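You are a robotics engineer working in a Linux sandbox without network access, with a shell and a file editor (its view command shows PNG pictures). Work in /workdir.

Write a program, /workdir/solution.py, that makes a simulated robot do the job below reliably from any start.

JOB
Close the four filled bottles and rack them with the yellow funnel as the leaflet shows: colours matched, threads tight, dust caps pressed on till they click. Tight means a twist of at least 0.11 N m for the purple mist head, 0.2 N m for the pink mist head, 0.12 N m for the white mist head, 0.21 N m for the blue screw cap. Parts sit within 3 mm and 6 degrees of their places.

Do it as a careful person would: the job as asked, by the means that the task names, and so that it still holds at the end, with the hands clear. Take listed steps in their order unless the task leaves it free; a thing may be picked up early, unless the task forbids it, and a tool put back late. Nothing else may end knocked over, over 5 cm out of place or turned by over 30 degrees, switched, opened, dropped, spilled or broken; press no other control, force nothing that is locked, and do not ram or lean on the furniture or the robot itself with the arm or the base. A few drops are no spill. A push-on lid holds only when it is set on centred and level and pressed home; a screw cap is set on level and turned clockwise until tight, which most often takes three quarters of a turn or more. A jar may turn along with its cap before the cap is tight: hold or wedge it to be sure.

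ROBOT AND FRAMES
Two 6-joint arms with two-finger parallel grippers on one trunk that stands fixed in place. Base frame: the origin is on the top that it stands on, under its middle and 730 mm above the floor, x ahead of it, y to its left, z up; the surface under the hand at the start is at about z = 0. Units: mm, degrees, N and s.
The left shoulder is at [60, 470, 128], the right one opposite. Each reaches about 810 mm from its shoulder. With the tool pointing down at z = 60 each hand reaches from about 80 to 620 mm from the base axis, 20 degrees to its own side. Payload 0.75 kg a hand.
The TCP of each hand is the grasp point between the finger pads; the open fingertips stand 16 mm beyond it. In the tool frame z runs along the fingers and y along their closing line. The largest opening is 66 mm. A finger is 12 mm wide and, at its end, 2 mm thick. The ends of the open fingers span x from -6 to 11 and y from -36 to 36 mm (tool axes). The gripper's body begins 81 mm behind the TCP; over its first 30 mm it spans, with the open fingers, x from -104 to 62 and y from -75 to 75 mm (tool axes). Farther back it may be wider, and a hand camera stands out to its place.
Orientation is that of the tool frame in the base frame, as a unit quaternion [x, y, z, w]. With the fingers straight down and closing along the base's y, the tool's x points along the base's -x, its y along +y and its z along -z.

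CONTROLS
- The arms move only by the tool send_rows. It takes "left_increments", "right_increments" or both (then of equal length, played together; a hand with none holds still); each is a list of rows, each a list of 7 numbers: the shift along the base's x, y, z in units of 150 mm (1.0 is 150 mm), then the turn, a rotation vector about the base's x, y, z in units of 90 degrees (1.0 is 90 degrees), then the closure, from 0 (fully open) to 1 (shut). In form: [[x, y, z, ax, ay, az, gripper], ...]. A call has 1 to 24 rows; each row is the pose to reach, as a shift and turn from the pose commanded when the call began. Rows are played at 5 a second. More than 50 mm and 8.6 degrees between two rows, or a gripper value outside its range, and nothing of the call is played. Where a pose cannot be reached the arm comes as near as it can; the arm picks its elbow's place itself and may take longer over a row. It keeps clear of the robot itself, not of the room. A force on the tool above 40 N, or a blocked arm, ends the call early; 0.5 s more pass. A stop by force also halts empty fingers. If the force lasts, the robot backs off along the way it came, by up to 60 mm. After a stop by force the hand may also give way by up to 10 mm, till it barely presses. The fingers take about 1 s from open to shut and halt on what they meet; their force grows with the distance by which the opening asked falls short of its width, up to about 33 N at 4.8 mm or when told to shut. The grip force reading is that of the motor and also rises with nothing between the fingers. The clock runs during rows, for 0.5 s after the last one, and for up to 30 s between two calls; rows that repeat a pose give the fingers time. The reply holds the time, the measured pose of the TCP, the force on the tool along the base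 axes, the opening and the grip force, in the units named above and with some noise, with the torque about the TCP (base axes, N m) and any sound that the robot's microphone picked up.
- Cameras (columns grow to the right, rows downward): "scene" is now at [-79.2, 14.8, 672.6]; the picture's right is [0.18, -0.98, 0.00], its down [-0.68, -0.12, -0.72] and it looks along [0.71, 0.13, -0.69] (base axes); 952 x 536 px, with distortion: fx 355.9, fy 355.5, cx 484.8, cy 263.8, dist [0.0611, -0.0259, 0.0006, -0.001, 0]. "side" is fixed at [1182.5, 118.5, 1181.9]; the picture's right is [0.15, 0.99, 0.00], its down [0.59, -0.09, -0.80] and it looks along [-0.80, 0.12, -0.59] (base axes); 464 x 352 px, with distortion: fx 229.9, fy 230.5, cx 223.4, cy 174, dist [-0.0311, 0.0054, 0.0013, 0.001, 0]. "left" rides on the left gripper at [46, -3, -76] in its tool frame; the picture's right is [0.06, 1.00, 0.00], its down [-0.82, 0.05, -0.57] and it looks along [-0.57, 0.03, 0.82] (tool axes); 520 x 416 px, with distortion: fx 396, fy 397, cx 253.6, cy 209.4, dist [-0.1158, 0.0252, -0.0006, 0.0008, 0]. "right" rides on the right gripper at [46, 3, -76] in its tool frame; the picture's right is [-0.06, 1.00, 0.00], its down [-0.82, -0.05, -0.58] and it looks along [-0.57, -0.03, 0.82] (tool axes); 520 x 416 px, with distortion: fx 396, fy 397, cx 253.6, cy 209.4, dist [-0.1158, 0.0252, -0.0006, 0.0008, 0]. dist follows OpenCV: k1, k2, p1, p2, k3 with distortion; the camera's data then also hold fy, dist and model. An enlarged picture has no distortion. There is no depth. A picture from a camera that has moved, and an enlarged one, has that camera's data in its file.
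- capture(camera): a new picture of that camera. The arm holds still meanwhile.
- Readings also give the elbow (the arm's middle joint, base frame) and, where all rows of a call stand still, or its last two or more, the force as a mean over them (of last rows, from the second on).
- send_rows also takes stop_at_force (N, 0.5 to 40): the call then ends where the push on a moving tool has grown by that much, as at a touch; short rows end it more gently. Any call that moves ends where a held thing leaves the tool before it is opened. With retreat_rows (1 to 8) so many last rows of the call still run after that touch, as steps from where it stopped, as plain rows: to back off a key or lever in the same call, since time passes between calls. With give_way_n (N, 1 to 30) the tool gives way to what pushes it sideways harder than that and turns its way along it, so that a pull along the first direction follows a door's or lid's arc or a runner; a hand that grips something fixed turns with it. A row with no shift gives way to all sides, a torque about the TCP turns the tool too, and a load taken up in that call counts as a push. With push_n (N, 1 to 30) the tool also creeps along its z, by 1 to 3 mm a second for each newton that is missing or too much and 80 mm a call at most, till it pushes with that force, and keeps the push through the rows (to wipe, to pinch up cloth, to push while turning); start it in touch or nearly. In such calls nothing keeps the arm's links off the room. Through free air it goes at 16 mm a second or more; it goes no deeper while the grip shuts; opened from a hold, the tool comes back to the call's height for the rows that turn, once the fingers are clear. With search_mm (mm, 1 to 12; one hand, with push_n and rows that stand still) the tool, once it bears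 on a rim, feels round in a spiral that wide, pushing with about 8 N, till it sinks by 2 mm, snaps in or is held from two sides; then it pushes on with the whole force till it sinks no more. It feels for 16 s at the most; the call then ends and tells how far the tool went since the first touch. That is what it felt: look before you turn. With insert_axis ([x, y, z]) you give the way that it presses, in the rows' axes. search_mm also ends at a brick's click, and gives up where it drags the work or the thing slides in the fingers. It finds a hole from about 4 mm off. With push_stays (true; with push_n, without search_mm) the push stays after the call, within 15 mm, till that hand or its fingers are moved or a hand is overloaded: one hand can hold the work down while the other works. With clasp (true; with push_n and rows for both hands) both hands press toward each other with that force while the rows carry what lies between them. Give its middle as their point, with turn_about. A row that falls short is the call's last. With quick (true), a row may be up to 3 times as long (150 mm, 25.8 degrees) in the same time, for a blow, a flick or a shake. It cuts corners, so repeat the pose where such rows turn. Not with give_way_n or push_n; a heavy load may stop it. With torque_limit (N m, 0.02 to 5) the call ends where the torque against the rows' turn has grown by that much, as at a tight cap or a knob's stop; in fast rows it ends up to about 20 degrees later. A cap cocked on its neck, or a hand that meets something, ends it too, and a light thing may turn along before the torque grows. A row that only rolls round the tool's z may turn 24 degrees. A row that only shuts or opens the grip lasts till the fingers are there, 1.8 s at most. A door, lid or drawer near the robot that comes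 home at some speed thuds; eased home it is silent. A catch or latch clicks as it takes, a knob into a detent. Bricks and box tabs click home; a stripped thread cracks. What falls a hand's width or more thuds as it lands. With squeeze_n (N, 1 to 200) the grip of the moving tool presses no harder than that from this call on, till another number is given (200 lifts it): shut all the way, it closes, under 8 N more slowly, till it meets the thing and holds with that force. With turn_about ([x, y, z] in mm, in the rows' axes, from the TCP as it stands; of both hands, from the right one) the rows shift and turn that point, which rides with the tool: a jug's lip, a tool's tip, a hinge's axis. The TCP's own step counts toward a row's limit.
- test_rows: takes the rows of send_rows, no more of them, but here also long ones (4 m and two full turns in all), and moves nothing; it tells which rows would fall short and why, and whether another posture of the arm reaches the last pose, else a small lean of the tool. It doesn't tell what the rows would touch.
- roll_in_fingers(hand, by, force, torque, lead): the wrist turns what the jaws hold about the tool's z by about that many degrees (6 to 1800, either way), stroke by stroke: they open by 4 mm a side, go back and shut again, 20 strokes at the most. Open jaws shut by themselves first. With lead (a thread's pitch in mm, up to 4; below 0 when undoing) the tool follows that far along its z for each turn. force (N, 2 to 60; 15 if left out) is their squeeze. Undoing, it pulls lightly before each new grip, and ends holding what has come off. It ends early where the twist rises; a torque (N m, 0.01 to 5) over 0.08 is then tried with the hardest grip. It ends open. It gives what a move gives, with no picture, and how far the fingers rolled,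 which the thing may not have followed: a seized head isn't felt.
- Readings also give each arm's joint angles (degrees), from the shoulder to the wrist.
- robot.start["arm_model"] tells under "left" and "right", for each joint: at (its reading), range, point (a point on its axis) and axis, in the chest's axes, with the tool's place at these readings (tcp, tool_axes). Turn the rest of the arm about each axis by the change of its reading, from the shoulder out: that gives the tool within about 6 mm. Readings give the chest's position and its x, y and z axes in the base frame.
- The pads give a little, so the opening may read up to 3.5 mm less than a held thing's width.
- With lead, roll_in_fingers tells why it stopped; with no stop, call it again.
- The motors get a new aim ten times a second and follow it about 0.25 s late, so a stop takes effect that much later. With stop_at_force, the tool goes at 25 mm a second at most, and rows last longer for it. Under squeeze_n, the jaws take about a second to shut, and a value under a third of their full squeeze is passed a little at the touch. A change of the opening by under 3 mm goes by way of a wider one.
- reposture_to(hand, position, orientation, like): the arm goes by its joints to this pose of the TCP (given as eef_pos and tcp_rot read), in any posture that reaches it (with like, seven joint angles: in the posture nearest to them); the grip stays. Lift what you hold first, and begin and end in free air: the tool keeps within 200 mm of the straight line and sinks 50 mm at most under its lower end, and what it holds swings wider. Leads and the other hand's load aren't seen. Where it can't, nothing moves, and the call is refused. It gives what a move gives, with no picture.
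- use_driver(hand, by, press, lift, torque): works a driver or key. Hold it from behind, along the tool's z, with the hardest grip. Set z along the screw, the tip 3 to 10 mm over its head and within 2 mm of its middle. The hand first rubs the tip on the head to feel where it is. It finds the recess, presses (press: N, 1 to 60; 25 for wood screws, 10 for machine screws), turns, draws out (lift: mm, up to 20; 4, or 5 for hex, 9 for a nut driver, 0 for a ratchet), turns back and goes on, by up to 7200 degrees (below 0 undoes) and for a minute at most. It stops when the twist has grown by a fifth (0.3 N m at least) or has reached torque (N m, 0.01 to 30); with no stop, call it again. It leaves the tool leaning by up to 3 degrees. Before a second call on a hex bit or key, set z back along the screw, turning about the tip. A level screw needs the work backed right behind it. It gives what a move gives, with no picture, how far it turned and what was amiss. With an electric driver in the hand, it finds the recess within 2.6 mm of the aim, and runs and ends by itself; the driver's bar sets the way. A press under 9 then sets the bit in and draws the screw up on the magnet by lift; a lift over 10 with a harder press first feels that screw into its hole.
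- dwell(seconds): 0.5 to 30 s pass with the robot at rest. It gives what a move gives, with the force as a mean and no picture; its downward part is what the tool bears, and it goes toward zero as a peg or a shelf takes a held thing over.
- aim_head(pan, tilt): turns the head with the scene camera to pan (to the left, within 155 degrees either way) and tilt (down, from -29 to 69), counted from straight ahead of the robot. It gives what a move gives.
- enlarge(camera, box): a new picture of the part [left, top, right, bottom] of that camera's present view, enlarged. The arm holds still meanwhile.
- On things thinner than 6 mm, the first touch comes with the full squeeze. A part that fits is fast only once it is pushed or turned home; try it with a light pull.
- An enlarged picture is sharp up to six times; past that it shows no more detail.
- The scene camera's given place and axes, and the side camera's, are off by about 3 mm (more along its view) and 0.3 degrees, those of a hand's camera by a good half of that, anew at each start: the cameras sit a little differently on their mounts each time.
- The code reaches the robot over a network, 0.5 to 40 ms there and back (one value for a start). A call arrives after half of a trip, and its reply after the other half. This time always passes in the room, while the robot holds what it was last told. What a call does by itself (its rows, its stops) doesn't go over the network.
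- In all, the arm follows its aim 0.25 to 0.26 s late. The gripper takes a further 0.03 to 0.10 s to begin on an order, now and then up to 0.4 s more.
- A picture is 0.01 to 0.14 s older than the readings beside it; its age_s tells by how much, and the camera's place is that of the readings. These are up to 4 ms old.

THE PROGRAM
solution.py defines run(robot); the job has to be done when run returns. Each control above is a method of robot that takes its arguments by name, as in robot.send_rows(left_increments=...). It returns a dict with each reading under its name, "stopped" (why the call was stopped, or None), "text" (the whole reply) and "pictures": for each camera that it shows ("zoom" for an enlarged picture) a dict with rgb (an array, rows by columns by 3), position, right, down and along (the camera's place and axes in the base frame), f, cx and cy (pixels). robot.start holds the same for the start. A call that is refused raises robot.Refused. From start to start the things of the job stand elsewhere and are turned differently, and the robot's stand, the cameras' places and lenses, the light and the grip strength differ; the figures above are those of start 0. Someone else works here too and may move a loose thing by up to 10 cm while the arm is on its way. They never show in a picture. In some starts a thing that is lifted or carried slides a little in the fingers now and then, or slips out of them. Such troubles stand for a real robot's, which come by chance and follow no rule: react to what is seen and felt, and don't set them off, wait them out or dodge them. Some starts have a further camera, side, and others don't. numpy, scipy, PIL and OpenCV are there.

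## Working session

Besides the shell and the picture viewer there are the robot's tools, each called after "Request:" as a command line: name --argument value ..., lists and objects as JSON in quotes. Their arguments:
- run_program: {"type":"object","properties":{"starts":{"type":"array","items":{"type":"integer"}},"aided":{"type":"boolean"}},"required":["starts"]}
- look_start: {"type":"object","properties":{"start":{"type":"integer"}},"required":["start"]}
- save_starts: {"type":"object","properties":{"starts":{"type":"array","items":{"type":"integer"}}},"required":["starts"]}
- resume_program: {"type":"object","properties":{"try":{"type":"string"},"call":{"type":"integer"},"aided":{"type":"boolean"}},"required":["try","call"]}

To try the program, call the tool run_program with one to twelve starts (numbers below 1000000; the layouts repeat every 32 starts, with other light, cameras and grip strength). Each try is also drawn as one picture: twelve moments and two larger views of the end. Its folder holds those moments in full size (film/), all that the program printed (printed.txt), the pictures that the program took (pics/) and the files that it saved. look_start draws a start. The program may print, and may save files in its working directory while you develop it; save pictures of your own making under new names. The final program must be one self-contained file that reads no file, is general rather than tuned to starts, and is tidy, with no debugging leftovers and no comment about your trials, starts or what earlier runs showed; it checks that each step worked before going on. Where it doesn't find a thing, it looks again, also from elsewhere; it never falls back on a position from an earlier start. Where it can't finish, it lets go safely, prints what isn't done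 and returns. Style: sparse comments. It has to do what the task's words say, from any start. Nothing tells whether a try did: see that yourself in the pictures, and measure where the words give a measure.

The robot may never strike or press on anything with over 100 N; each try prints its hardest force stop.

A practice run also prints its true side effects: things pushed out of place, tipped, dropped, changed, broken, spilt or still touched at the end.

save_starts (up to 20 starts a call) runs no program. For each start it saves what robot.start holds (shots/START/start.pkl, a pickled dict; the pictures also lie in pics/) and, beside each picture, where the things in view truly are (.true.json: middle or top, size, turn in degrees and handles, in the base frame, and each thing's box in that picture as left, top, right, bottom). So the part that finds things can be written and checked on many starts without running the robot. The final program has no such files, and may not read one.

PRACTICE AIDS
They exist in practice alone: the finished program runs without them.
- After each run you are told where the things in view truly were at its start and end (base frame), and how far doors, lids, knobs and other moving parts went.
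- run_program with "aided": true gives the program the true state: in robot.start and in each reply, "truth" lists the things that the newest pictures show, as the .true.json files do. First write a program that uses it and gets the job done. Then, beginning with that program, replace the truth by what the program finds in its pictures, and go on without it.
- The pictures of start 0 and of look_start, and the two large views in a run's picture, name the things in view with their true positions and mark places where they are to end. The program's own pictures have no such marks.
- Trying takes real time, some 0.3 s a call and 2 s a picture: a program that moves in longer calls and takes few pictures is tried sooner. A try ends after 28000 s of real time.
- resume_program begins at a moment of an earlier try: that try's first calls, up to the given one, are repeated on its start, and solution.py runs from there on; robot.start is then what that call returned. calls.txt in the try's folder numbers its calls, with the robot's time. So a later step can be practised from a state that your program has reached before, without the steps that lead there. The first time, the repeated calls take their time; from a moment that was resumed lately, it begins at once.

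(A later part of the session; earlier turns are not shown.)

Request:
run_program --starts '[96,98,109,111,112]' --aided true

```text
start 96: the program ran to its end; ended at 650 s after 461 calls; force stops 0; side effects: none; picture: runs/025_start96/film.png
truly, at the start (base frame, mm): yellow funnel middle [339.0, -322.0, 30.0], turned -82.0 degrees; purple-banded bottle middle [496.0, 78.0, 46.0], turned -45.0 degrees; pink-banded bottle middle [502.0, -121.0, 46.0], turned -4.0 degrees; white-banded bottle middle [331.0, 82.0, 55.0], turned -112.0 degrees; refill bottle middle [242.0, 213.0, 70.0], turned -116.0 degrees; purple mist head middle [405.0, -145.0, 74.0], turned -90.0 degrees; purple dust cap middle [475.0, 10.0, 11.0], turned -102.0 degrees; pink mist head middle [405.0, -200.0, 74.0], turned -90.0 degrees; pink dust cap middle [478.0, -177.0, 11.0], turned 31.0 degrees; white mist head middle [405.0, -90.0, 74.0], turned -90.0 degrees; white dust cap middle [359.0, -77.0, 19.0], turned 100.0 degrees; blue screw cap middle [388.0, 14.0, 16.0], turned -16.0 degrees; white spray button middle [212.0, -405.0, 109.0], slid to -0.0 (shut 0.0, open 5.0); purple spray button middle [339.0, -423.0, 107.0], slid to -0.0 (shut 0.0, open 5.0); pink spray button middle [282.0, -432.0, 107.0], slid to -0.0 (shut 0.0, open 5.0); white spray head middle [212.0, -405.0, 77.0], turned 70.0 degrees
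truly, at the end (base frame, mm): yellow funnel middle [339.0, -322.0, 30.0], turned -82.0 degrees; purple-banded bottle middle [214.0, -40.0, 54.0], turned -83.0 degrees; pink-banded bottle middle [502.0, -121.0, 46.0], turned -4.0 degrees; white-banded bottle middle [331.0, 82.0, 55.0], turned -112.0 degrees; refill bottle middle [214.0, 35.0, 78.0], turned 73.0 degrees; purple mist head middle [214.0, -40.0, 71.0], turned 16.0 degrees; purple dust cap middle [475.0, 10.0, 11.0], turned -102.0 degrees; pink mist head middle [405.0, -200.0, 74.0], turned -90.0 degrees; white mist head middle [405.0, -90.0, 74.0], turned -90.0 degrees; white dust cap middle [359.0, -77.0, 19.0], turned 100.0 degrees; blue screw cap middle [214.0, 35.0, 144.0], turned -86.0 degrees; bottle rack middle [210.0, -90.0, 16.0], turned -90.0 degrees; green spray button middle [330.0, 420.0, 109.0], slid to -0.0 (shut 0.0, open 5.0); blue spray button middle [220.0, 400.0, 107.0], slid to -0.0 (shut 0.0, open 5.0); green spray head middle [330.0, 420.0, 77.0], turned -120.0 degrees; blue spray head middle [220.0, 400.0, 75.0], turned 0.0 degrees
truly, parts that move: white spray button slides from 0 (shut) to 5 (open) mm: -0 at the start, -0 to -0 on the way, -0 at the end; purple spray button slides from 0 (shut) to 5 (open) mm: -0 at the start, -0 to -0 on the way, -0 at the end; pink spray button slides from 0 (shut) to 5 (open) mm: -0 at the start, -0 to -0 on the way, -0 at the end; green spray button slides from 0 (shut) to 5 (open) mm: -0 at the start, -0 to -0 on the way, -0 at the end; blue spray button slides from 0 (shut) to 5 (open) mm: -0 at the start, -0 to -0 on the way, -0 at the end; flip lid of the solution bottle turns from 0 (shut) to 150 (open) degrees: -0 at the start,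 -0 to -0 on the way, -0 at the end

start 98: the program ran to its end; ended at 668 s after 471 calls; force stops 0; side effects: none; picture: runs/025_start98/film.png
truly, at the start (base frame, mm): yellow funnel middle [283.0, -353.0, 38.0], turned -178.0 degrees; purple-banded bottle middle [488.0, -19.0, 46.0], turned -117.0 degrees; pink-banded bottle middle [369.0, -93.0, 54.0], turned 172.0 degrees; white-banded bottle middle [229.0, 190.0, 47.0], turned 5.0 degrees; refill bottle middle [409.0, -16.0, 78.0], turned 176.0 degrees; purple mist head middle [392.0, -204.0, 74.0], turned -89.0 degrees; purple dust cap middle [285.0, -118.0, 19.0], turned 140.0 degrees; pink mist head middle [393.0, -259.0, 74.0], turned -89.0 degrees; white mist head middle [391.0, -149.0, 74.0], turned -89.0 degrees; white dust cap middle [463.0, -225.0, 11.0], turned 8.0 degrees; blue screw cap middle [351.0, 23.0, 16.0], turned -111.0 degrees; flip lid of the solution bottle middle [444.0, -489.0, 163.0], turned to -0.0 degrees (shut 0.0, open 150.0); teal cap middle [444.0, -489.0, 153.0], turned 160.0 degrees; green spray button middle [330.0, 370.0, 109.0], slid to -0.0 (shut 0.0, open 5.0); purple spray button middle [339.0, -473.0, 107.0], slid to -0.0 (shut 0.0, open 5.0); green spray head middle [330.0, 370.0, 77.0], turned -120.0 degrees
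truly, at the end (base frame, mm): yellow funnel middle [283.0, -353.0, 38.0], turned -178.0 degrees; purple-banded bottle middle [214.0, -90.0, 54.0], turned 67.0 degrees; pink-banded bottle middle [369.0, -93.0, 54.0], turned 172.0 degrees; white-banded bottle middle [229.0, 190.0, 47.0], turned 5.0 degrees; refill bottle middle [214.0, -15.0, 78.0], turned 125.0 degrees; purple mist head middle [214.0, -90.0, 71.0], turned 164.0 degrees; purple dust cap middle [285.0, -118.0, 19.0], turned 140.0 degrees; pink mist head middle [393.0, -259.0, 74.0], turned -89.0 degrees; white mist head middle [391.0, -149.0, 74.0], turned -89.0 degrees; blue screw cap middle [214.0, -15.0, 144.0], turned -113.0 degrees; bottle rack middle [210.0, -140.0, 16.0], turned -90.0 degrees; green spray button middle [330.0, 370.0, 109.0], slid to -0.0 (shut 0.0, open 5.0); blue spray button middle [220.0, 350.0, 107.0], slid to -0.0 (shut 0.0, open 5.0); green spray head middle [330.0, 370.0, 77.0], turned -120.0 degrees; sprayer board middle [351.0, -149.0, 47.0], turned -89.0 degrees; blue spray head middle [220.0, 350.0, 75.0], turned 0.0 degrees
truly, parts that move: flip lid of the solution bottle turns from 0 (shut) to 150 (open) degrees: -0 at the start, -0 to -0 on the way, -0 at the end; green spray button slides from 0 (shut) to 5 (open) mm: -0 at the start, -0 to -0 on the way, -0 at the end; purple spray button slides from 0 (shut) to 5 (open) mm: -0 at the start, -0 to -0 on the way, -0 at the end; pink spray button slides from 0 (shut) to 5 (open) mm: -0 at the start, -0 to -0 on the way, -0 at the end; white spray button slides from 0 (shut) to 5 (open) mm: -0 at the start, -0 to -0 on the way, -0 at the end; blue spray button slides from 0 (shut) to 5 (open) mm: -0 at the start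, -0 to -0 on the way, -0 at the end

start 109: the program ran to its end; ended at 592 s after 405 calls; force stops 0; side effects: rf stock cap is still touched; picture: runs/025_start109/film.png
truly, at the start (base frame, mm): yellow funnel middle [307.0, -285.0, 38.0], turned -90.0 degrees; purple-banded bottle middle [352.0, -30.0, 54.0], turned -73.0 degrees; pink-banded bottle middle [216.0, 89.0, 46.0], turned -18.0 degrees; white-banded bottle middle [482.0, 70.0, 47.0], turned 54.0 degrees; refill bottle middle [468.0, -214.0, 70.0], turned 73.0 degrees; purple mist head middle [405.0, -195.0, 74.0], turned -90.0 degrees; purple dust cap middle [370.0, -198.0, 19.0], turned 94.0 degrees; pink mist head middle [405.0, -250.0, 74.0], turned -90.0 degrees; pink dust cap middle [382.0, -418.0, 11.0], turned -49.0 degrees; white mist head middle [405.0, -140.0, 74.0], turned -90.0 degrees; blue screw cap middle [307.0, 115.0, 8.0], turned -72.0 degrees; green spray button middle [330.0, 370.0, 109.0], slid to -0.0 (shut 0.0, open 5.0); green spray head middle [330.0, 370.0, 77.0], turned -120.0 degrees; purple spray button middle [339.0, -473.0, 107.0], slid to -0.0 (shut 0.0, open 5.0); flip lid of the solution bottle middle [444.0, -488.0, 163.0], turned to -0.0 degrees (shut 0.0, open 150.0); teal cap middle [444.0, -489.0, 153.0], turned 160.0 degrees
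truly, at the end (base frame, mm): yellow funnel middle [307.0, -285.0, 38.0], turned -90.0 degrees; purple-banded bottle middle [214.0, -89.0, 54.0], turned -57.0 degrees; pink-banded bottle middle [216.0, 89.0, 46.0], turned -18.0 degrees; white-banded bottle middle [482.0, 70.0, 47.0], turned 54.0 degrees; refill bottle middle [214.0, -14.0, 78.0], turned 56.0 degrees; purple mist head middle [214.0, -89.0, 71.0], turned 20.0 degrees; purple dust cap middle [370.0, -198.0, 19.0], turned 94.0 degrees; pink mist head middle [405.0, -250.0, 74.0], turned -90.0 degrees; white mist head middle [405.0, -140.0, 74.0], turned -90.0 degrees; white dust cap middle [492.0, -45.0, 11.0], turned 153.0 degrees; blue screw cap middle [214.0, -13.0, 147.0], turned 155.0 degrees; bottle rack middle [210.0, -140.0, 16.0], turned -90.0 degrees; sprayer board middle [365.0, -140.0, 47.0], turned -90.0 degrees; green spray button middle [330.0, 370.0, 109.0], slid to -0.0 (shut 0.0, open 5.0); blue spray button middle [220.0, 350.0, 107.0], slid to -0.0 (shut 0.0, open 5.0); green spray head middle [330.0, 370.0, 77.0], turned -120.0 degrees
truly, parts that move: green spray button slides from 0 (shut) to 5 (open) mm: -0 at the start, -0 to -0 on the way, -0 at the end; purple spray button slides from 0 (shut) to 5 (open) mm: -0 at the start, -0 to -0 on the way, -0 at the end; flip lid of the solution bottle turns from 0 (shut) to 150 (open) degrees: -0 at the start, -0 to -0 on the way, -0 at the end; pink spray button slides from 0 (shut) to 5 (open) mm: -0 at the start, -0 to -0 on the way, -0 at the end; white spray button slides from 0 (shut) to 5 (open) mm: -0 at the start, -0 to -0 on the way, -0 at the end; blue spray button slides from 0 (shut) to 5 (open) mm: -0 at the start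, -0 to -0 on the way, -0 at the end; dip tube of the green head turns from -32 (shut) to 32 (open) degrees: -0.1 at the start, -0.1 to -0.1 on the way, -0.1 at the end

start 111: the program ran to its end; ended at 217 s after 59 calls; force stops 0; side effects: none; picture: runs/025_start111/film.png
truly, at the start (base frame, mm): yellow funnel middle [488.0, -45.0, 30.0], turned 24.0 degrees; purple-banded bottle middle [471.0, -213.0, 46.0], turned -56.0 degrees; pink-banded bottle middle [436.0, -299.0, 54.0], turned 113.0 degrees; white-banded bottle middle [293.0, -184.0, 55.0], turned 144.0 degrees; refill bottle middle [389.0, -5.0, 78.0], turned -7.0 degrees; purple mist head middle [405.0, -195.0, 74.0], turned -90.0 degrees; purple dust cap middle [379.0, -358.0, 19.0], turned -179.0 degrees; pink mist head middle [405.0, -250.0, 74.0], turned -90.0 degrees; white mist head middle [405.0, -140.0, 74.0], turned -90.0 degrees; white dust cap middle [256.0, 120.0, 11.0], turned 128.0 degrees; blue screw cap middle [515.0, 29.0, 8.0], turned -58.0 degrees; white spray button middle [213.0, -455.0, 109.0], slid to -0.0 (shut 0.0, open 5.0); pink spray button middle [282.0, -481.0, 107.0], slid to -0.0 (shut 0.0, open 5.0); green spray button middle [330.0, 370.0, 109.0], slid to -0.0 (shut 0.0, open 5.0); purple spray button middle [339.0, -473.0, 107.0], slid to -0.0 (shut 0.0, open 5.0); white spray head middle [213.0, -455.0, 77.0], turned 70.0 degrees
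truly, at the end (base frame, mm): yellow funnel middle [488.0, -45.0, 30.0], turned 24.0 degrees; purple-banded bottle middle [471.0, -213.0, 46.0], turned -56.0 degrees; pink-banded bottle middle [436.0, -299.0, 54.0], turned 113.0 degrees; white-banded bottle middle [293.0, -184.0, 55.0], turned 144.0 degrees; refill bottle middle [389.0, -5.0, 78.0], turned -7.0 degrees; purple mist head middle [405.0, -195.0, 74.0], turned -90.0 degrees; purple dust cap middle [379.0, -358.0, 19.0], turned -179.0 degrees; pink mist head middle [405.0, -250.0, 74.0], turned -90.0 degrees; pink dust cap middle [304.0, 12.0, 19.0], turned -62.0 degrees; white mist head middle [405.0, -140.0, 74.0], turned -90.0 degrees; white dust cap middle [256.0, 120.0, 11.0], turned 128.0 degrees; blue screw cap middle [515.0, 29.0, 8.0], turned -58.0 degrees; pink spray button middle [282.0, -481.0, 107.0], slid to -0.0 (shut 0.0, open 5.0); purple spray button middle [339.0, -473.0, 107.0], slid to -0.0 (shut 0.0, open 5.0); flip lid of the solution bottle middle [444.0, -488.0, 163.0], turned to -0.0 degrees (shut 0.0, open 150.0); white spray button middle [213.0, -455.0, 109.0], slid to -0.0 (shut 0.0, open 5.0)
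truly, parts that move: white spray button slides from 0 (shut) to 5 (open) mm: -0 at the start, -0 to -0 on the way, -0 at the end; pink spray button slides from 0 (shut) to 5 (open) mm: -0 at the start, -0 to -0 on the way, -0 at the end; green spray button slides from 0 (shut) to 5 (open) mm: -0 at the start, -0 to -0 on the way, -0 at the end; purple spray button slides from 0 (shut) to 5 (open) mm: -0 at the start, -0 to -0 on the way, -0 at the end; flip lid of the solution bottle turns from 0 (shut) to 150 (open) degrees: -0 at the start, -0 to -0 on the way, -0 at the end; blue spray button slides from 0 (shut) to 5 (open) mm: -0 at the start, -0 to -0 on the way, -0 at the end

start 112: the program ran to its end; ended at 690 s after 484 calls; force stops 0; side effects: none; picture: runs/025_start112/film.png
truly, at the start (base frame, mm): yellow funnel middle [380.0, -446.0, 30.0], turned 58.0 degrees; purple-banded bottle middle [496.0, -215.0, 46.0], turned -89.0 degrees; pink-banded bottle middle [496.0, -159.0, 46.0], turned 108.0 degrees; white-banded bottle middle [239.0, 18.0, 47.0], turned -121.0 degrees; refill bottle middle [337.0, -15.0, 78.0], turned -109.0 degrees; purple mist head middle [405.0, -245.0, 74.0], turned -90.0 degrees; pink mist head middle [405.0, -300.0, 74.0], turned -90.0 degrees; pink dust cap middle [353.0, -173.0, 19.0], turned 54.0 degrees; white mist head middle [405.0, -190.0, 74.0], turned -90.0 degrees; white dust cap middle [368.0, -358.0, 19.0], turned -12.0 degrees; blue screw cap middle [260.0, 112.0, 8.0], turned -129.0 degrees; white spray button middle [213.0, -505.0, 109.0], slid to -0.0 (shut 0.0, open 5.0); pink spray button middle [282.0, -531.0, 107.0], slid to -0.0 (shut 0.0, open 5.0); purple spray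 button middle [339.0, -523.0, 107.0], slid to -0.0 (shut 0.0, open 5.0); white spray head middle [213.0, -505.0, 77.0], turned 70.0 degrees; flip lid of the solution bottle middle [444.0, -538.0, 163.0], turned to -0.0 degrees (shut 0.0, open 150.0)
truly, at the end (base frame, mm): yellow funnel middle [380.0, -446.0, 30.0], turned 58.0 degrees; purple-banded bottle middle [214.0, -140.0, 54.0], turned -59.0 degrees; pink-banded bottle middle [496.0, -159.0, 46.0], turned 108.0 degrees; white-banded bottle middle [239.0, 18.0, 47.0], turned -121.0 degrees; refill bottle middle [213.0, -65.0, 78.0], turned -102.0 degrees; purple mist head middle [214.0, -140.0, 71.0], turned 2.0 degrees; purple dust cap middle [419.0, -25.0, 19.0], turned 171.0 degrees; pink mist head middle [405.0, -300.0, 74.0], turned -90.0 degrees; pink dust cap middle [353.0, -173.0, 19.0], turned 54.0 degrees; white mist head middle [405.0, -190.0, 74.0], turned -90.0 degrees; blue screw cap middle [213.0, -65.0, 144.0], turned -64.0 degrees; bottle rack middle [210.0, -190.0, 16.0], turned -90.0 degrees; green spray button middle [330.0, 320.0, 109.0], slid to -0.0 (shut 0.0, open 5.0); sprayer board middle [365.0, -190.0, 47.0], turned -90.0 degrees; green spray head middle [330.0, 320.0, 77.0], turned -120.0 degrees; blue spray button middle [220.0, 300.0, 107.0], slid to -0.0 (shut 0.0, open 5.0)
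truly, parts that move: white spray button slides from 0 (shut) to 5 (open) mm: -0 at the start, -0 to -0 on the way, -0 at the end; pink spray button slides from 0 (shut) to 5 (open) mm: -0 at the start, -0 to -0 on the way, -0 at the end; purple spray button slides from 0 (shut) to 5 (open) mm: -0 at the start, -0 to -0 on the way, -0 at the end; flip lid of the solution bottle turns from 0 (shut) to 150 (open) degrees: -0 at the start, -0 to -0 on the way, -0 at the end; green spray button slides from 0 (shut) to 5 (open) mm: -0 at the start, -0 to -0 on the way, -0 at the end; blue spray button slides from 0 (shut) to 5 (open) mm: -0 at the start, -0 to -0 on the way, -0 at the end; dip tube of the green head turns from -32 (shut) to 32 (open) degrees: -0.1 at the start, -0.1 to -0.1 on the way, -0.1 at the end
```

```bash
cd /workdir; grep -hE "TRIAL" runs/025_*/out.txt | cut -d' ' -f3- | cut -c1-190; grep -E "EXC|RECOV|survey" runs/025_*/out.txt | grep -v "survey w" | cut -c1-200
```

```text
purp e -0.6 1.9 tilt 10 dip 0.3 sw 4.5 OK dz -4.5 (2.7 -0.4 3.7 F0 bt0) (3.0 -1.1 -0.3 F-1 bt0) (-5.3 -0.3 0.2 F2 bt4) (-0.8 -0.9 -5.1 F1 bt1)
purp e -0.5 1.4 tilt 10 dip 0.3 sw 2.5 NO dz 0.5 (2.4 0.1 3.4 F0 bt0) (2.7 0.4 0.4 F2 bt0) (-0.7 0.9 1.0 F3 bt3) (1.4 0.3 0.4 F4 bt1)
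purp e 1.0 -1.7 tilt 10 dip 0.3 sw 2.5 NO dz 0.5 (2.4 0.4 3.0 F-1 bt0) (1.9 -0.1 -0.0 F0 bt1) (-1.5 0.5 0.4 F2 bt1) (0.1 1.1 0.0 F1 bt0)
purp e 1.4 -0.4 tilt 10 dip 0.3 sw 4.5 OK dz -4.5 (3.5 0.0 2.2 F0 bt0) (2.1 -0.3 0.0 F0 bt0) (-3.5 0.0 -1.7 F-1 bt1) (-1.2 -0.4 -4.7 F0 bt0)
purp e -1.3 0.7 tilt 7 dip 0.3 sw 2.5 NO dz 0.5 (2.5 0.7 3.2 F-0 bt0) (2.7 -0.7 -0.9 F-2 bt0) (-1.9 -0.3 0.7 F1 bt2) (-1.1 -0.1 -0.4 F5 bt0)
purp e -1.4 0.4 tilt 10 dip 0.3 sw 4.5 OK dz -3.5 (2.1 0.3 2.9 F-2 bt0) (2.9 -0.2 -0.1 F-0 bt0) (-2.9 -0.1 -3.3 F-2 bt2) (0.7 -0.2 -4.1 F0 bt0)
purp e -0.6 -0.6 tilt 10 dip 1.2 sw 2.5 NO dz -2.5 (3.3 -1.1 3.5 F-2 bt0) (1.5 -0.2 0.2 F-0 bt0) (-2.9 1.0 -2.4 F0 bt1) (-1.7 -0.7 -3.7 F-1 bt1)
purp e 1.3 0.8 tilt 10 dip 0.3 sw 2.5 NO dz 0.5 (4.1 -1.0 3.7 F0 bt0) (2.5 0.1 -0.1 F-1 bt0) (-0.2 0.5 -0.8 F6 bt2) (2.0 0.7 0.0 F3 bt1)
purp e -0.2 -0.8 tilt 10 dip 0.3 sw 4.5 OK dz -4.5 (2.8 -0.1 4.1 F-1 bt0) (2.6 -0.0 -0.1 F1 bt0) (-2.9 1.1 -0.1 F-0 bt4) (-0.0 0.4 -5.3 F-0 bt0)
blue e -2.0 0.4 tilt 14 dip 0.3 sw 4.5 NO dz 0.5 (2.8 0.7 4.6 F0 bt0) (0.8 -0.5 2.8 F4 bt0) (-5.3 1.0 2.9 F2 bt2) (-0.9 1.4 0.1 F0 bt0)
blue e -1.5 0.2 tilt 14 dip 0.3 sw 2.5 OK dz -5.5 (2.0 1.5 5.9 F-2 bt0) (2.6 -0.3 -1.4 F9 bt0) (-1.8 -0.1 -3.5 F3 bt1) (-0.1 -0.5 -5.9 F2 bt0)
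blue e 2.0 0.0 tilt 14 dip 0.3 sw 2.5 NO dz 0.5 (0.9 -0.2 8.2 F0 bt0) (1.1 -0.4 -0.8 F3 bt0) (-2.5 1.2 -1.2 F2 bt1) (-0.7 0.3 -0.5 F3 bt0)
blue e 1.1 1.0 tilt 14 dip 0.3 sw 4.5 OK dz -6.5 (2.1 0.3 5.1 F2 bt0) (2.0 -1.8 -0.7 F1 bt0) (-4.1 -1.8 -4.5 F0 bt2) (-0.7 -0.4 -7.5 F-1 bt0)
blue e -1.3 -0.7 tilt 10 dip 0.3 sw 2.5 NO dz 0.5 (2.5 0.0 4.1 F-2 bt0) (2.3 0.7 -0.9 F-2 bt0) (-3.4 -0.3 1.8 F5 bt1) (-1.7 0.9 -0.5 F2 bt0)
blue e -1.1 -1.0 tilt 14 dip 0.3 sw 4.5 OK dz -3.5 (2.1 -0.2 5.2 F-2 bt0) (2.6 0.3 -1.2 F-2 bt0) (-4.6 -0.8 -3.5 F-0 bt3) (-1.0 -0.6 -4.7 F-2 bt1)
blue e 0.2 -0.8 tilt 14 dip 1.2 sw 2.5 NO dz 0.5 (2.3 0.1 5.3 F-2 bt0) (-0.2 -0.9 1.1 F7 bt0) (-4.0 -1.3 1.3 F6 bt1) (-0.8 -1.3 -0.5 F4 bt0)
blue e -0.1 1.5 tilt 14 dip 0.3 sw 2.5 NO dz -0.5 (2.0 0.3 5.0 F-2 bt0) (2.4 -1.3 -1.9 F-4 bt0) (-2.0 0.8 -1.0 F1 bt2) (2.2 -1.5 -1.6 F6 bt0)
blue e 0.0 0.0 tilt 14 dip 0.3 sw 4.5 OK dz -4.5 (4.1 0.7 5.8 F3 bt0) (2.7 1.4 -0.8 F-2 bt0) (-2.8 1.3 -1.3 F-1 bt2) (1.2 1.6 -5.9 F-1 bt1)
purp e 1.3 0.8 tilt 7 dip 0.3 sw 2.5 NO dz 0.5 (1.9 0.3 3.3 F-2 bt0) (3.2 0.3 0.0 F-1 bt0) (1.0 -0.2 0.1 F5 bt1) (2.8 -0.2 0.4 F4 bt0)
purp e 0.6 1.9 tilt 10 dip 0.3 sw 4.5 NO dz 0.5 (2.1 -0.0 3.8 F-1 bt0) (2.9 -0.3 -0.4 F0 bt0) (-3.3 -0.8 0.3 F2 bt4) (2.4 -0.8 0.1 F5 bt1)
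purp e 0.8 0.2 tilt 7 dip 0.3 sw 2.5 NO dz 0.5 (2.5 -0.6 3.5 F0 bt0) (2.1 0.5 -0.3 F-0 bt1) (-1.3 -0.7 0.2 F2 bt3) (2.5 0.0 0.5 F6 bt0)
purp e -0.6 -0.5 tilt 7 dip 0.3 sw 2.5 OK dz -4.5 (2.3 0.2 2.6 F0 bt0) (2.1 -0.4 -0.4 F-2 bt0) (-2.4 0.1 -3.4 F0 bt2) (0.4 -0.1 -5.0 F-2 bt0)
purp e 1.4 0.5 tilt 10 dip 1.2 sw 4.5 NO dz 0.5 (2.6 -0.2 4.2 F-0 bt0) (1.3 0.1 -0.3 F3 bt1) (-4.9 0.4 0.0 F4 bt4) (-2.6 0.5 0.4 F6 bt2)
purp e -1.3 -0.7 tilt 7 dip 1.2 sw 2.5 NO dz 0.5 (3.1 -1.4 3.3 F-1 bt0) (1.8 0.5 -0.4 F6 bt1) (-1.2 1.2 0.1 F4 bt3) (-0.1 0.8 0.2 F6 bt2)
purp e 0.6 0.5 tilt 7 dip 0.3 sw 2.5 OK dz -4.5 (1.9 0.3 3.2 F1 bt0) (2.6 -0.4 -0.2 F0 bt0) (-1.5 -1.6 -1.8 F-2 bt0) (0.2 -0.4 -4.2 F-2 bt0)
purp e 0.1 -2.0 tilt 10 dip 1.2 sw 2.5 NO dz 0.5 (4.0 -0.9 2.4 F-1 bt0) (1.2 -1.2 0.7 F5 bt0) (-3.9 0.0 1.2 F6 bt4) (-2.1 -0.3 0.3 F9 bt2)
purp e -1.5 -0.1 tilt 7 dip 0.3 sw 2.5 OK dz -6.5 (2.7 -0.1 3.4 F-0 bt0) (2.4 0.4 -0.9 F-2 bt1) (-0.6 -0.7 -0.7 F3 bt3) (1.6 0.4 -6.6 F0 bt0)
blue e 0.4 1.4 tilt 10 dip 0.3 sw 2.5 NO dz -2.5 (2.7 -0.2 3.8 F-3 bt0) (2.2 -0.4 -0.6 F1 bt0) (-2.8 -1.4 -1.7 F-1 bt1) (-0.9 -0.8 -3.1 F0 bt0)
blue e -0.8 1.8 tilt 14 dip 0.3 sw 4.5 OK dz -3.5 (2.4 0.1 5.6 F2 bt0) (1.7 0.1 1.6 F1 bt0) (-2.8 -1.1 2.2 F3 bt2) (-0.2 -0.3 -3.4 F-2 bt1)
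blue e 0.4 0.7 tilt 10 dip 0.3 sw 2.5 NO dz 0.5 (2.1 -0.4 4.5 F-1 bt0) (2.6 -0.1 -1.2 F1 bt0) (-1.2 -0.4 -0.9 F4 bt1) (2.0 -0.5 -0.1 F6 bt0)
blue e -0.1 -0.8 tilt 10 dip 0.3 sw 2.5 NO dz 0.5 (2.4 0.3 4.5 F-1 bt0) (2.2 -0.7 -0.3 F1 bt0) (-1.9 -0.5 0.2 F3 bt2) (-0.3 0.2 -0.0 F3 bt1)
blue e 0.7 1.3 tilt 14 dip 1.2 sw 4.5 OK dz -3.5 (2.8 0.1 4.5 F-3 bt0) (2.4 -1.3 -0.8 F1 bt0) (-3.6 -0.9 -2.8 F-3 bt1) (0.5 0.5 -4.0 F-3 bt1)
blue e -0.5 -1.4 tilt 10 dip 1.2 sw 2.5 NO dz 0.5 (2.7 0.9 3.0 F-1 bt0) (1.6 0.2 0.8 F0 bt0) (-3.5 -0.6 2.2 F1 bt1) (-2.4 0.0 -0.0 F-1 bt0)
blue e 0.1 0.8 tilt 10 dip 0.3 sw 2.5 OK dz -4.5 (2.3 0.2 3.9 F-3 bt0) (0.4 -0.7 -0.8 F0 bt0) (-2.1 -1.5 -3.6 F-0 bt1) (0.1 -0.7 -5.5 F-2 bt0)
blue e 1.4 -1.5 tilt 14 dip 1.2 sw 2.5 NO dz 0.5 (1.8 0.2 5.4 F-1 bt0) (1.2 -1.3 0.9 F6 bt1) (-1.8 -1.1 1.2 F3 bt2) (0.8 -0.7 0.0 F5 bt1)
blue e 0.0 0.0 tilt 10 dip 0.3 sw 2.5 NO dz 0.5 (2.2 0.3 3.8 F0 bt0) (2.7 -0.8 -1.5 F1 bt0) (-0.9 -1.0 -0.7 F2 bt2) (2.0 -1.2 -0.2 F3 bt0)
blue e 0.0 0.0 tilt 10 dip 0.3 sw 4.5 NO dz 0.5 (2.9 -0.3 4.0 F-1 bt0) (3.1 0.6 -0.2 F0 bt0) (-4.0 0.1 -0.2 F2 bt3) (0.3 0.3 -0.2 F6 bt1)
blue e 0.0 0.0 tilt 10 dip 1.2 sw 4.5 NO dz -2.5 (2.5 0.2 4.4 F-0 bt0) (1.5 -0.7 -1.6 F-2 bt0) (-3.9 0.7 -2.6 F0 bt1) (1.0 -0.3 -3.5 F-0 bt1)
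blue e 0.0 0.0 tilt 14 dip 1.2 sw 4.5 OK dz -5.5 (2.1 -0.3 4.9 F-1 bt0) (1.6 -0.1 -0.3 F1 bt0) (-4.0 0.4 -4.7 F-1 bt2) (0.1 0.7 -6.1 F-2 bt0)
purp e -1.0 1.1 tilt 7 dip 0.3 sw 2.5 OK dz -4.5 (2.1 -0.4 3.5 F-1 bt0) (2.1 0.1 -2.1 F-2 bt0) (-2.5 -0.1 -2.3 F-0 bt2) (-0.5 -0.6 -6.0 F-0 bt0)
purp e -0.8 -1.2 tilt 7 dip 0.3 sw 2.5 NO dz 0.5 (2.5 -0.6 3.3 F-2 bt0) (1.8 -0.7 0.1 F0 bt0) (-0.5 -0.4 0.1 F3 bt0) (1.5 -1.2 -0.6 F3 bt1)
purp e -1.6 1.2 tilt 10 dip 1.2 sw 2.5 NO dz 0.5 (2.3 0.6 3.9 F-1 bt1) (1.9 1.3 0.1 F1 bt1) (-1.6 1.5 0.7 F4 bt3) (-1.2 0.7 -0.2 F3 bt2)
purp e 0.7 -1.3 tilt 7 dip 0.3 sw 4.5 NO dz 0.5 (1.9 0.1 2.7 F-1 bt0) (2.0 -1.2 1.1 F-1 bt0) (-2.1 -1.2 0.3 F1 bt0) (0.6 -2.3 -0.1 F1 bt1)
purp e 0.1 1.5 tilt 10 dip 1.2 sw 4.5 OK dz -3.5 (2.2 0.1 4.4 F-1 bt0) (2.9 -0.7 -1.7 F1 bt0) (-2.3 -0.4 -2.1 F0 bt1) (0.5 0.1 -4.3 F-1 bt1)
purp e -1.0 1.1 tilt 7 dip 1.2 sw 2.5 NO dz -2.5 (2.5 0.1 2.9 F-0 bt0) (2.9 -0.3 -1.4 F-0 bt0) (-1.2 -0.3 -2.6 F0 bt1) (1.4 -0.6 -4.0 F0 bt0)
purp e 0.4 0.7 tilt 10 dip 0.3 sw 2.5 NO dz 0.5 (2.3 -0.6 4.3 F0 bt0) (1.5 0.9 -1.1 F1 bt1) (-1.7 0.8 -1.1 F-0 bt2) (-0.9 0.5 -0.8 F3 bt2)
purp e 0.4 -0.7 tilt 10 dip 1.2 sw 4.5 NO dz 0.5 (1.5 0.7 5.1 F0 bt0) (2.1 -0.2 -1.3 F0 bt0) (-3.9 1.3 -0.9 F2 bt4) (-2.2 1.1 -0.7 F2 bt2)
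purp e 1.1 1.0 tilt 7 dip 1.2 sw 2.5 OK dz -3.5 (2.2 -0.2 3.2 F-1 bt0) (2.5 0.4 -1.7 F2 bt0) (-2.4 1.8 -4.1 F-1 bt2) (0.0 2.1 -5.1 F-1 bt1)
blue e -1.5 -0.0 tilt 10 dip 0.3 sw 2.5 OK dz -3.5 (2.7 -0.2 4.6 F-2 bt0) (2.6 0.5 -0.9 F-0 bt0) (-3.1 1.2 -3.1 F-5 bt2) (0.6 0.8 -4.3 F2 bt0)
blue e 0.4 -1.4 tilt 10 dip 0.3 sw 2.5 NO dz 0.5 (1.7 -0.3 4.1 F-5 bt0) (1.9 -0.2 -0.4 F-3 bt0) (-0.4 -0.4 -0.5 F7 bt1) (0.3 -0.3 -0.8 F10 bt0)
blue e -2.0 -0.4 tilt 14 dip 1.2 sw 2.5 NO dz 0.5 (2.0 -0.3 5.5 F-1 bt0) (0.5 0.2 2.0 F4 bt0) (-2.7 0.5 2.2 F5 bt2) (0.5 -0.1 -0.8 F-2 bt0)
blue e 1.5 -0.4 tilt 10 dip 0.3 sw 4.5 NO dz 0.5 (2.3 -0.3 3.9 F-3 bt0) (3.4 -2.5 -0.8 F10 bt0) (-3.5 -1.5 0.2 F0 bt3) (2.2 -1.6 -0.8 F4 bt1)
blue e -1.0 1.1 tilt 14 dip 1.2 sw 4.5 OK dz -5.5 (2.4 0.5 10.0 F4 bt0) (1.9 0.4 -2.0 F-2 bt0) (-4.5 0.9 -1.5 F-2 bt3) (-0.2 0.6 -6.9 F2 bt0)
blue e -1.5 -0.1 tilt 10 dip 1.2 sw 2.5 NO dz 0.5 (2.2 1.1 4.2 F-3 bt0) (2.5 -0.2 -2.0 F1 bt0) (-1.7 -0.6 -1.2 F8 bt1) (0.4 -1.2 -0.7 F0 bt0)
blue e -0.2 0.8 tilt 14 dip 0.3 sw 2.5 NO dz 0.5 (2.3 0.0 4.1 F-1 bt0) (0.3 0.7 1.6 F2 bt0) (-3.7 1.7 2.1 F2 bt1) (-0.2 1.5 -0.4 F3 bt0)
blue e 0.8 -0.1 tilt 14 dip 1.2 sw 4.5 OK dz -8.5 (3.0 0.3 4.6 F-2 bt0) (0.8 0.0 -4.3 F2 bt0) (-2.7 0.5 -7.1 F-2 bt1) (-0.9 0.8 -9.2 F-2 bt1)
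purp e -0.3 -1.5 tilt 10 dip 0.3 sw 4.5 OK dz -5.5 (3.0 -0.8 3.6 F0 bt0) (1.7 1.7 -1.0 F1 bt0) (-3.1 0.7 -3.5 F-2 bt1) (-0.3 1.2 -6.0 F-1 bt1)
purp e -1.2 -1.6 tilt 7 dip 1.2 sw 2.5 OK dz -3.5 (3.1 0.3 2.7 F-2 bt0) (1.7 1.2 -0.9 F-1 bt0) (-1.8 0.7 -2.8 F0 bt2) (0.8 0.8 -3.9 F-2 bt0)
purp e -0.6 -0.5 tilt 10 dip 0.3 sw 4.5 OK dz -4.5 (2.2 0.1 3.4 F-1 bt0) (2.0 -0.5 -0.8 F-2 bt0) (-3.2 -0.1 -3.6 F-3 bt2) (0.5 -1.0 -5.0 F-2 bt1)
purp e -0.7 -1.9 tilt 10 dip 0.3 sw 2.5 OK dz -5.5 (2.2 0.0 3.8 F-1 bt0) (2.1 1.3 -0.7 F-1 bt0) (-1.9 1.5 -4.0 F-0 bt1) (1.4 0.7 -6.3 F-1 bt1)
purp e 0.8 0.2 tilt 10 dip 1.2 sw 2.5 NO dz 0.5 (1.9 0.4 3.8 F-1 bt0) (2.7 -0.9 -1.3 F3 bt0) (-1.3 0.1 -0.6 F3 bt3) (1.0 -0.7 -0.4 F1 bt1)
purp e 1.6 -1.1 tilt 7 dip 0.3 sw 4.5 NO dz 0.5 (1.7 0.4 3.5 F0 bt0) (3.2 -0.9 -0.7 F0 bt1) (-3.4 -0.3 0.4 F1 bt3) (0.2 -1.2 -0.0 F-0 bt1)
purp e 0.7 -1.9 tilt 10 dip 0.3 sw 2.5 NO dz 0.5 (2.3 -0.2 1.7 F-3 bt0) (3.9 -0.3 0.8 F-0 bt0) (-1.0 0.7 0.0 F-0 bt3) (3.1 0.6 -0.3 F3 bt0)
purp e 1.7 -1.0 tilt 10 dip 1.2 sw 4.5 OK dz -3.5 (1.7 -0.2 3.6 F-0 bt0) (2.9 0.5 -1.5 F1 bt0) (-3.1 1.1 -1.2 F-2 bt2) (0.4 0.8 -4.1 F-1 bt1)
purp e 0.3 -0.7 tilt 7 dip 0.3 sw 2.5 NO dz 0.5 (1.5 -1.3 3.7 F-1 bt0) (2.0 0.8 -1.0 F0 bt0) (-0.5 0.8 -0.9 F-0 bt2) (2.6 -0.3 -0.7 F7 bt0)
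purp e 0.0 0.0 tilt 10 dip 0.3 sw 4.5 NO dz 0.5 (2.6 -0.3 3.3 F-1 bt0) (2.3 0.4 -1.3 F1 bt0) (-3.7 0.9 -0.9 F0 bt4) (1.1 0.5 -0.3 F0 bt1)
purp e 0.0 0.0 tilt 7 dip 0.3 sw 4.5 OK dz -4.5 (2.7 0.2 3.4 F-0 bt0) (3.3 -0.6 -0.7 F-1 bt0) (-3.6 0.7 -0.7 F0 bt3) (1.5 -0.6 -5.2 F0 bt0)
blue e 0.3 -1.5 tilt 14 dip 0.3 sw 4.5 NO dz 0.5 (1.5 -0.3 5.5 F-1 bt0) (1.3 -0.2 1.9 F4 bt0) (-4.9 0.4 2.1 F2 bt3) (-0.0 0.4 1.3 F3 bt0)
blue e -0.6 -1.9 tilt 10 dip 1.2 sw 2.5 NO dz 1.5 (2.1 0.0 5.9 F-2 bt0) (1.5 0.3 0.5 F3 bt0) (-2.9 0.2 1.0 F3 bt2) (-1.1 0.5 1.1 F2 bt1)
blue e -0.4 -0.7 tilt 14 dip 0.3 sw 4.5 NO dz -0.5 (2.1 0.6 5.2 F-1 bt0) (0.8 0.0 0.6 F2 bt0) (-5.7 0.2 2.1 F1 bt2) (-2.4 -0.1 -0.5 F2 bt1)
blue e -0.1 -2.0 tilt 14 dip 0.3 sw 2.5 NO dz 0.5 (2.4 0.3 5.3 F-2 bt0) (2.1 1.4 -0.5 F4 bt0) (-4.4 -0.3 1.0 F1 bt2) (-0.7 0.8 0.6 F-1 bt0)
blue e 0.7 0.5 tilt 14 dip 1.2 sw 2.5 NO dz -0.5 (1.8 -0.6 4.8 F2 bt0) (3.0 -0.1 -0.6 F-2 bt0) (-3.1 -0.0 0.0 F3 bt2) (0.6 0.6 -0.6 F-2 bt0)
blue e 1.9 -0.5 tilt 10 dip 0.3 sw 4.5 NO dz 0.5 (2.0 0.3 4.0 F-1 bt0) (2.0 -0.4 -0.5 F-1 bt0) (-4.7 0.3 0.8 F-2 bt0) (-1.6 0.3 -0.1 F0 bt1)
blue e 1.3 -1.5 tilt 14 dip 0.3 sw 2.5 NO dz -0.5 (2.8 -0.5 5.0 F2 bt0) (1.8 0.8 -2.7 F2 bt0) (-2.5 -0.4 -1.7 F2 bt2) (0.3 0.4 -1.1 F4 bt1)
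blue e 2.0 -0.3 tilt 14 dip 1.2 sw 4.5 OK dz -4.5 (2.1 -0.2 3.8 F-2 bt0) (2.3 0.5 -0.1 F-0 bt0) (-5.1 0.4 -0.1 F2 bt2) (-0.5 0.1 -4.8 F-2 bt1)
runs/025_start109/out.txt:405|592 EXC Abort('wall limit') trace:2044 work:2115 grips:2103 bear:2014 bear:883 send:810 call:1961
runs/025_start111/out.txt:59|217 EXC Trouble('the purple-banded bottle was not found') trace:2044 work:2112 survey:1988 survey:1420 find:1991 find:1445
```

```bash
cd /workdir && grep -hE "GAPS|GRIP" runs/025_*/out.txt | cut -d' ' -f2- | cut -c1-130
```

```text
GAPS purple mist head [20.0, 20.0, 19.9, 19.7, 19.7, 19.4]
GRIP purp dz 0 f 200 gap 19.8 19.9 slid 0.3 free d 1 t0 b[214 -86 55] t6 y-69 m[214 -84 73] t6 y-145
GRIP purp dz 11.5 f 200 gap 15.0 15.0 slid 0.2 free d 1 t0 b[214 -87 55] t5 y-57 m[214 -86 73] t5 y-164
GRIP purp dz 0 f 22 gap 19.7 19.8 slid 0.8 free d 0 t0 b[214 -87 55] t5 y-57 m[214 -85 73] t5 y167
GRIP purp dz 6 f 200 gap 19.7 19.8 slid 0.1 free d 0 t0 b[214 -86 55] t6 y-57 m[214 -85 73] t6 y137
GRIP purp dz 0 f 200 gap 19.2 19.1 slid -0.2 free d 3 t0 b[214 -86 55] t6 y-57 m[215 -85 72] t6 y108
GRIP purp dz 11.5 f 200 gap 14.6 14.6 slid 0.1 free d 3 t0 b[214 -86 55] t6 y-59 m[214 -84 72] t7 y76
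GRIP purp dz 0 f 22 gap 19.1 19.2 slid -0.0 free d 4 t0 b[215 -86 55] t6 y-59 m[215 -84 72] t6 y48
GRIP purp dz 6 f 200 gap 19.6 19.6 slid 0.4 free d 1 t0 b[214 -87 55] t6 y-57 m[214 -85 71] t6 y20
GAPS blue screw cap [24.7, 24.6, 24.3, 24.2, 24.2, 24.2]
GRIP blue dz 0 f 200 gap 24.3 24.5 slid -0.1 free d 4 t0 b[215 -21 80] t6 y56 s[215 -28 148] t6 y-176
GRIP blue dz -5 f 200 gap 24.6 24.6 slid -0.5 free d 3 t0 b[215 -21 80] t6 y56 s[216 -29 148] t6 y155
GAPS purple mist head [20.4, 20.4, 19.7, 20.0, 19.5, 19.5]
GRIP purp dz 0 f 200 gap 19.7 19.7 slid 0.4 HOOK d 4 t4 b[214 -137 55] t6 y-59 m[214 -135 73] t6 y-149
GRIP purp dz 11.5 f 200 gap 15.2 15.1 slid 0.0 free d 1 t0 b[214 -137 55] t5 y-49 m[213 -135 73] t6 y-169
GRIP purp dz 0 f 22 gap 19.7 19.7 slid -0.0 free d 1 t0 b[214 -137 55] t5 y-49 m[214 -135 73] t5 y161
GRIP purp dz 6 f 200 gap 19.7 19.7 slid 0.3 free d 1 t0 b[215 -137 55] t5 y-49 m[215 -136 72] t4 y131
GRIP purp dz 0 f 200 gap 18.9 18.8 slid -0.0 free d 4 t0 b[214 -136 55] t6 y-50 m[214 -135 72] t6 y100
GRIP purp dz 11.5 f 200 gap 18.9 18.9 slid 1.0 free d 3 t0 b[214 -137 55] t6 y-59 m[214 -135 72] t6 y61
GRIP purp dz 0 f 22 gap 20.0 20.0 slid 0.3 free d 0 t0 b[214 -137 55] t6 y-59 m[214 -135 72] t6 y31
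GRIP purp dz 6 f 200 gap 19.8 19.8 slid 0.2 free d 2 t0 b[214 -137 55] t6 y-59 m[214 -135 71] t6 y2
GAPS blue screw cap [25.0, 24.8, 24.7, 24.7, 24.3, 24.3]
GRIP blue dz 0 f 200 gap 24.3 24.3 slid -0.6 free d 4 t0 b[215 -70 80] t6 y-103 s[215 -77 147] t6 y144
GRIP blue dz -5 f 200 gap 24.8 24.8 slid -1.1 free d 5 t0 b[215 -71 80] t6 y-103 s[215 -77 147] t6 y114
GRIP blue dz 0 f 20 gap 24.9 25.0 slid -0.4 free d 4 t0 b[214 -70 80] t5 y-104 s[214 -77 147] t6 y84
GRIP blue dz 5 f 200 gap 23.8 23.8 slid -0.5 free d 4 t0 b[214 -71 80] t6 y-104 s[215 -78 147] t6 y55
GRIP blue dz 0 f 200 gap 24.2 24.2 slid -1.4 free d 4 t0 b[215 -70 80] t6 y-103 s[215 -77 146] t6 y26
GRIP blue dz -5 f 200 gap 23.4 23.4 slid -0.6 free d 4 t0 b[215 -71 80] t6 y-102 s[215 -78 146] t6 y-3
GRIP blue dz 0 f 20 gap 24.7 24.8 slid -0.1 free d 3 t0 b[215 -71 80] t6 y-103 s[215 -77 146] t6 y-33
GRIP blue dz 5 f 200 gap 24.4 24.4 slid -1.2 free d 4 t0 b[214 -71 80] t6 y-103 s[214 -77 146] t6 y-64
GAPS purple mist head [20.5, 20.0, 20.4, 19.9, 19.9, 19.9]
GRIP purp dz 0 f 200 gap 19.7 19.7 slid 0.5 free d 3 t0 b[214 -37 55] t6 y-82 m[215 -35 73] t6 y-138
GRIP purp dz 11.5 f 200 gap 14.7 14.7 slid 0.6 free d 2 t0 b[214 -37 55] t5 y-82 m[214 -35 73] t6 y-167
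GRIP purp dz 0 f 22 gap 19.7 20.0 slid 0.2 free d 3 t0 b[214 -36 55] t6 y-82 m[215 -35 73] t6 y163
GRIP purp dz 6 f 200 gap 19.4 19.4 slid 0.1 free d 1 t0 b[214 -37 55] t6 y-83 m[215 -35 72] t6 y133
GRIP purp dz 0 f 200 gap 19.4 19.4 slid -0.0 free d 4 t0 b[214 -36 55] t6 y-83 m[215 -34 72] t6 y103
GRIP purp dz 11.5 f 200 gap 14.9 14.9 slid 0.3 free d 2 t0 b[215 -36 55] t6 y-84 m[215 -35 72] t6 y73
GRIP purp dz 0 f 22 gap 19.6 19.6 slid 0.4 free d 2 t0 b[215 -37 55] t5 y-83 m[215 -35 72] t5 y44
GRIP purp dz 6 f 200 gap 19.5 19.5 slid 0.4 free d 4 t0 b[214 -36 55] t6 y-82 m[215 -35 72] t6 y16
GAPS blue screw cap [24.7, 24.5, 24.6, 24.2, 24.2, 24.4]
GRIP blue dz 0 f 200 gap 24.2 24.1 slid -0.0 free d 6 t0 b[215 30 80] t5 y-138 s[216 24 147] t5 y-84
GRIP blue dz -5 f 200 gap 23.5 23.5 slid -0.9 free d 2 t0 b[214 29 80] t6 y-139 s[214 21 147] t7 y-115
GRIP blue dz 0 f 20 gap 23.9 23.8 slid -0.1 HOOK d 7 t5 b[215 30 80] t5 y-139 s[215 24 147] t5 y-144
GRIP blue dz 5 f 200 gap 24.2 23.8 slid 10.9 HOOK d 7 t3 b[215 29 80] t7 y83 s[217 21 147] t7 y48
GRIP blue dz 0 f 200 gap 24.3 24.3 slid -0.9 free d 0 t0 b[214 29 80] t7 y83 s[215 20 146] t7 y18
GRIP blue dz -5 f 200 gap 24.3 24.5 slid -0.0 free d 6 t0 b[215 30 80] t5 y82 s[216 24 146] t5 y-11
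GRIP blue dz 0 f 20 gap 24.7 23.9 slid -0.3 free d 5 t0 b[214 30 80] t5 y74 s[214 24 146] t5 y-55
GRIP blue dz 5 f 200 gap 24.5 24.5 slid -0.3 free d 8 t0 b[214 30 80] t5 y73 s[215 24 145] t5 y-86
GAPS purple mist head [20.5, 20.0, 19.7, 19.8, 19.8, 19.5]
GRIP purp dz 0 f 200 gap 19.6 19.6 slid 0.0 free d 2 t0 b[214 -86 55] t7 y-87 m[214 -84 73] t7 y-144
GRIP purp dz 11.5 f 200 gap 14.3 15.1 slid 0.3 free d 1 t0 b[214 -87 55] t6 y-88 m[213 -85 73] t6 y-175
GRIP purp dz 0 f 22 gap 19.6 19.6 slid -0.1 free d 2 t0 b[214 -86 55] t6 y-89 m[214 -85 73] t6 y155
GRIP purp dz 6 f 200 gap 19.4 19.4 slid 0.1 free d 1 t0 b[214 -86 55] t6 y-89 m[214 -85 73] t6 y125
GRIP purp dz 0 f 200 gap 19.3 18.8 slid 0.1 HOOK d 4 t4 b[214 -87 55] t6 y-89 m[214 -85 72] t6 y96
GRIP purp dz 11.5 f 200 gap 19.1 19.2 slid 9.0 HOOK d 4 t4 b[214 -86 56] t7 y-155 m[213 -84 72] t7 y0
GRIP purp dz 0 f 22 gap 19.0 19.0 slid 0.1 free d 1 t0 b[214 -86 55] t7 y66 m[215 -85 72] t6 y-168
GRIP purp dz 6 f 200 gap 19.3 19.3 slid -0.5 free d 3 t0 b[214 -87 55] t6 y66 m[214 -85 72] t6 y163
GAPS blue screw cap [24.6, 24.6, 24.6, 24.7, 24.7, 24.2]
GRIP blue dz 0 f 200 gap 24.4 24.3 slid -0.5 HOOK d 8 t5 b[214 -21 80] t6 y-163 s[214 -28 147] t6 y169
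GRIP blue dz -5 f 200 gap 23.7 23.7 slid -0.8 free d 6 t0 b[215 -21 80] t6 y125 s[216 -27 147] t6 y65
GRIP blue dz 0 f 20 gap 23.9 23.9 slid -0.5 free d 2 t0 b[214 -22 80] t6 y124 s[214 -29 147] t6 y35
GRIP blue dz 5 f 200 gap 24.8 24.8 slid -0.3 free d 4 t0 b[215 -21 80] t6 y124 s[215 -28 147] t6 y6
GRIP blue dz 0 f 200 gap 24.6 24.6 slid -0.9 free d 2 t0 b[214 -22 80] t7 y124 s[214 -29 146] t7 y-23
GRIP blue dz -5 f 200 gap 24.6 24.4 slid -0.4 free d 2 t0 b[214 -21 80] t6 y124 s[214 -28 146] t6 y-53
GRIP blue dz 0 f 20 gap 24.2 24.2 slid -0.2 free d 4 t0 b[214 -21 80] t6 y124 s[213 -28 146] t6 y-83
GRIP blue dz 5 f 200 gap 24.3 24.3 slid -1.1 free d 1 t0 b[214 -22 80] t7 y125 s[214 -29 146] t7 y-113
```

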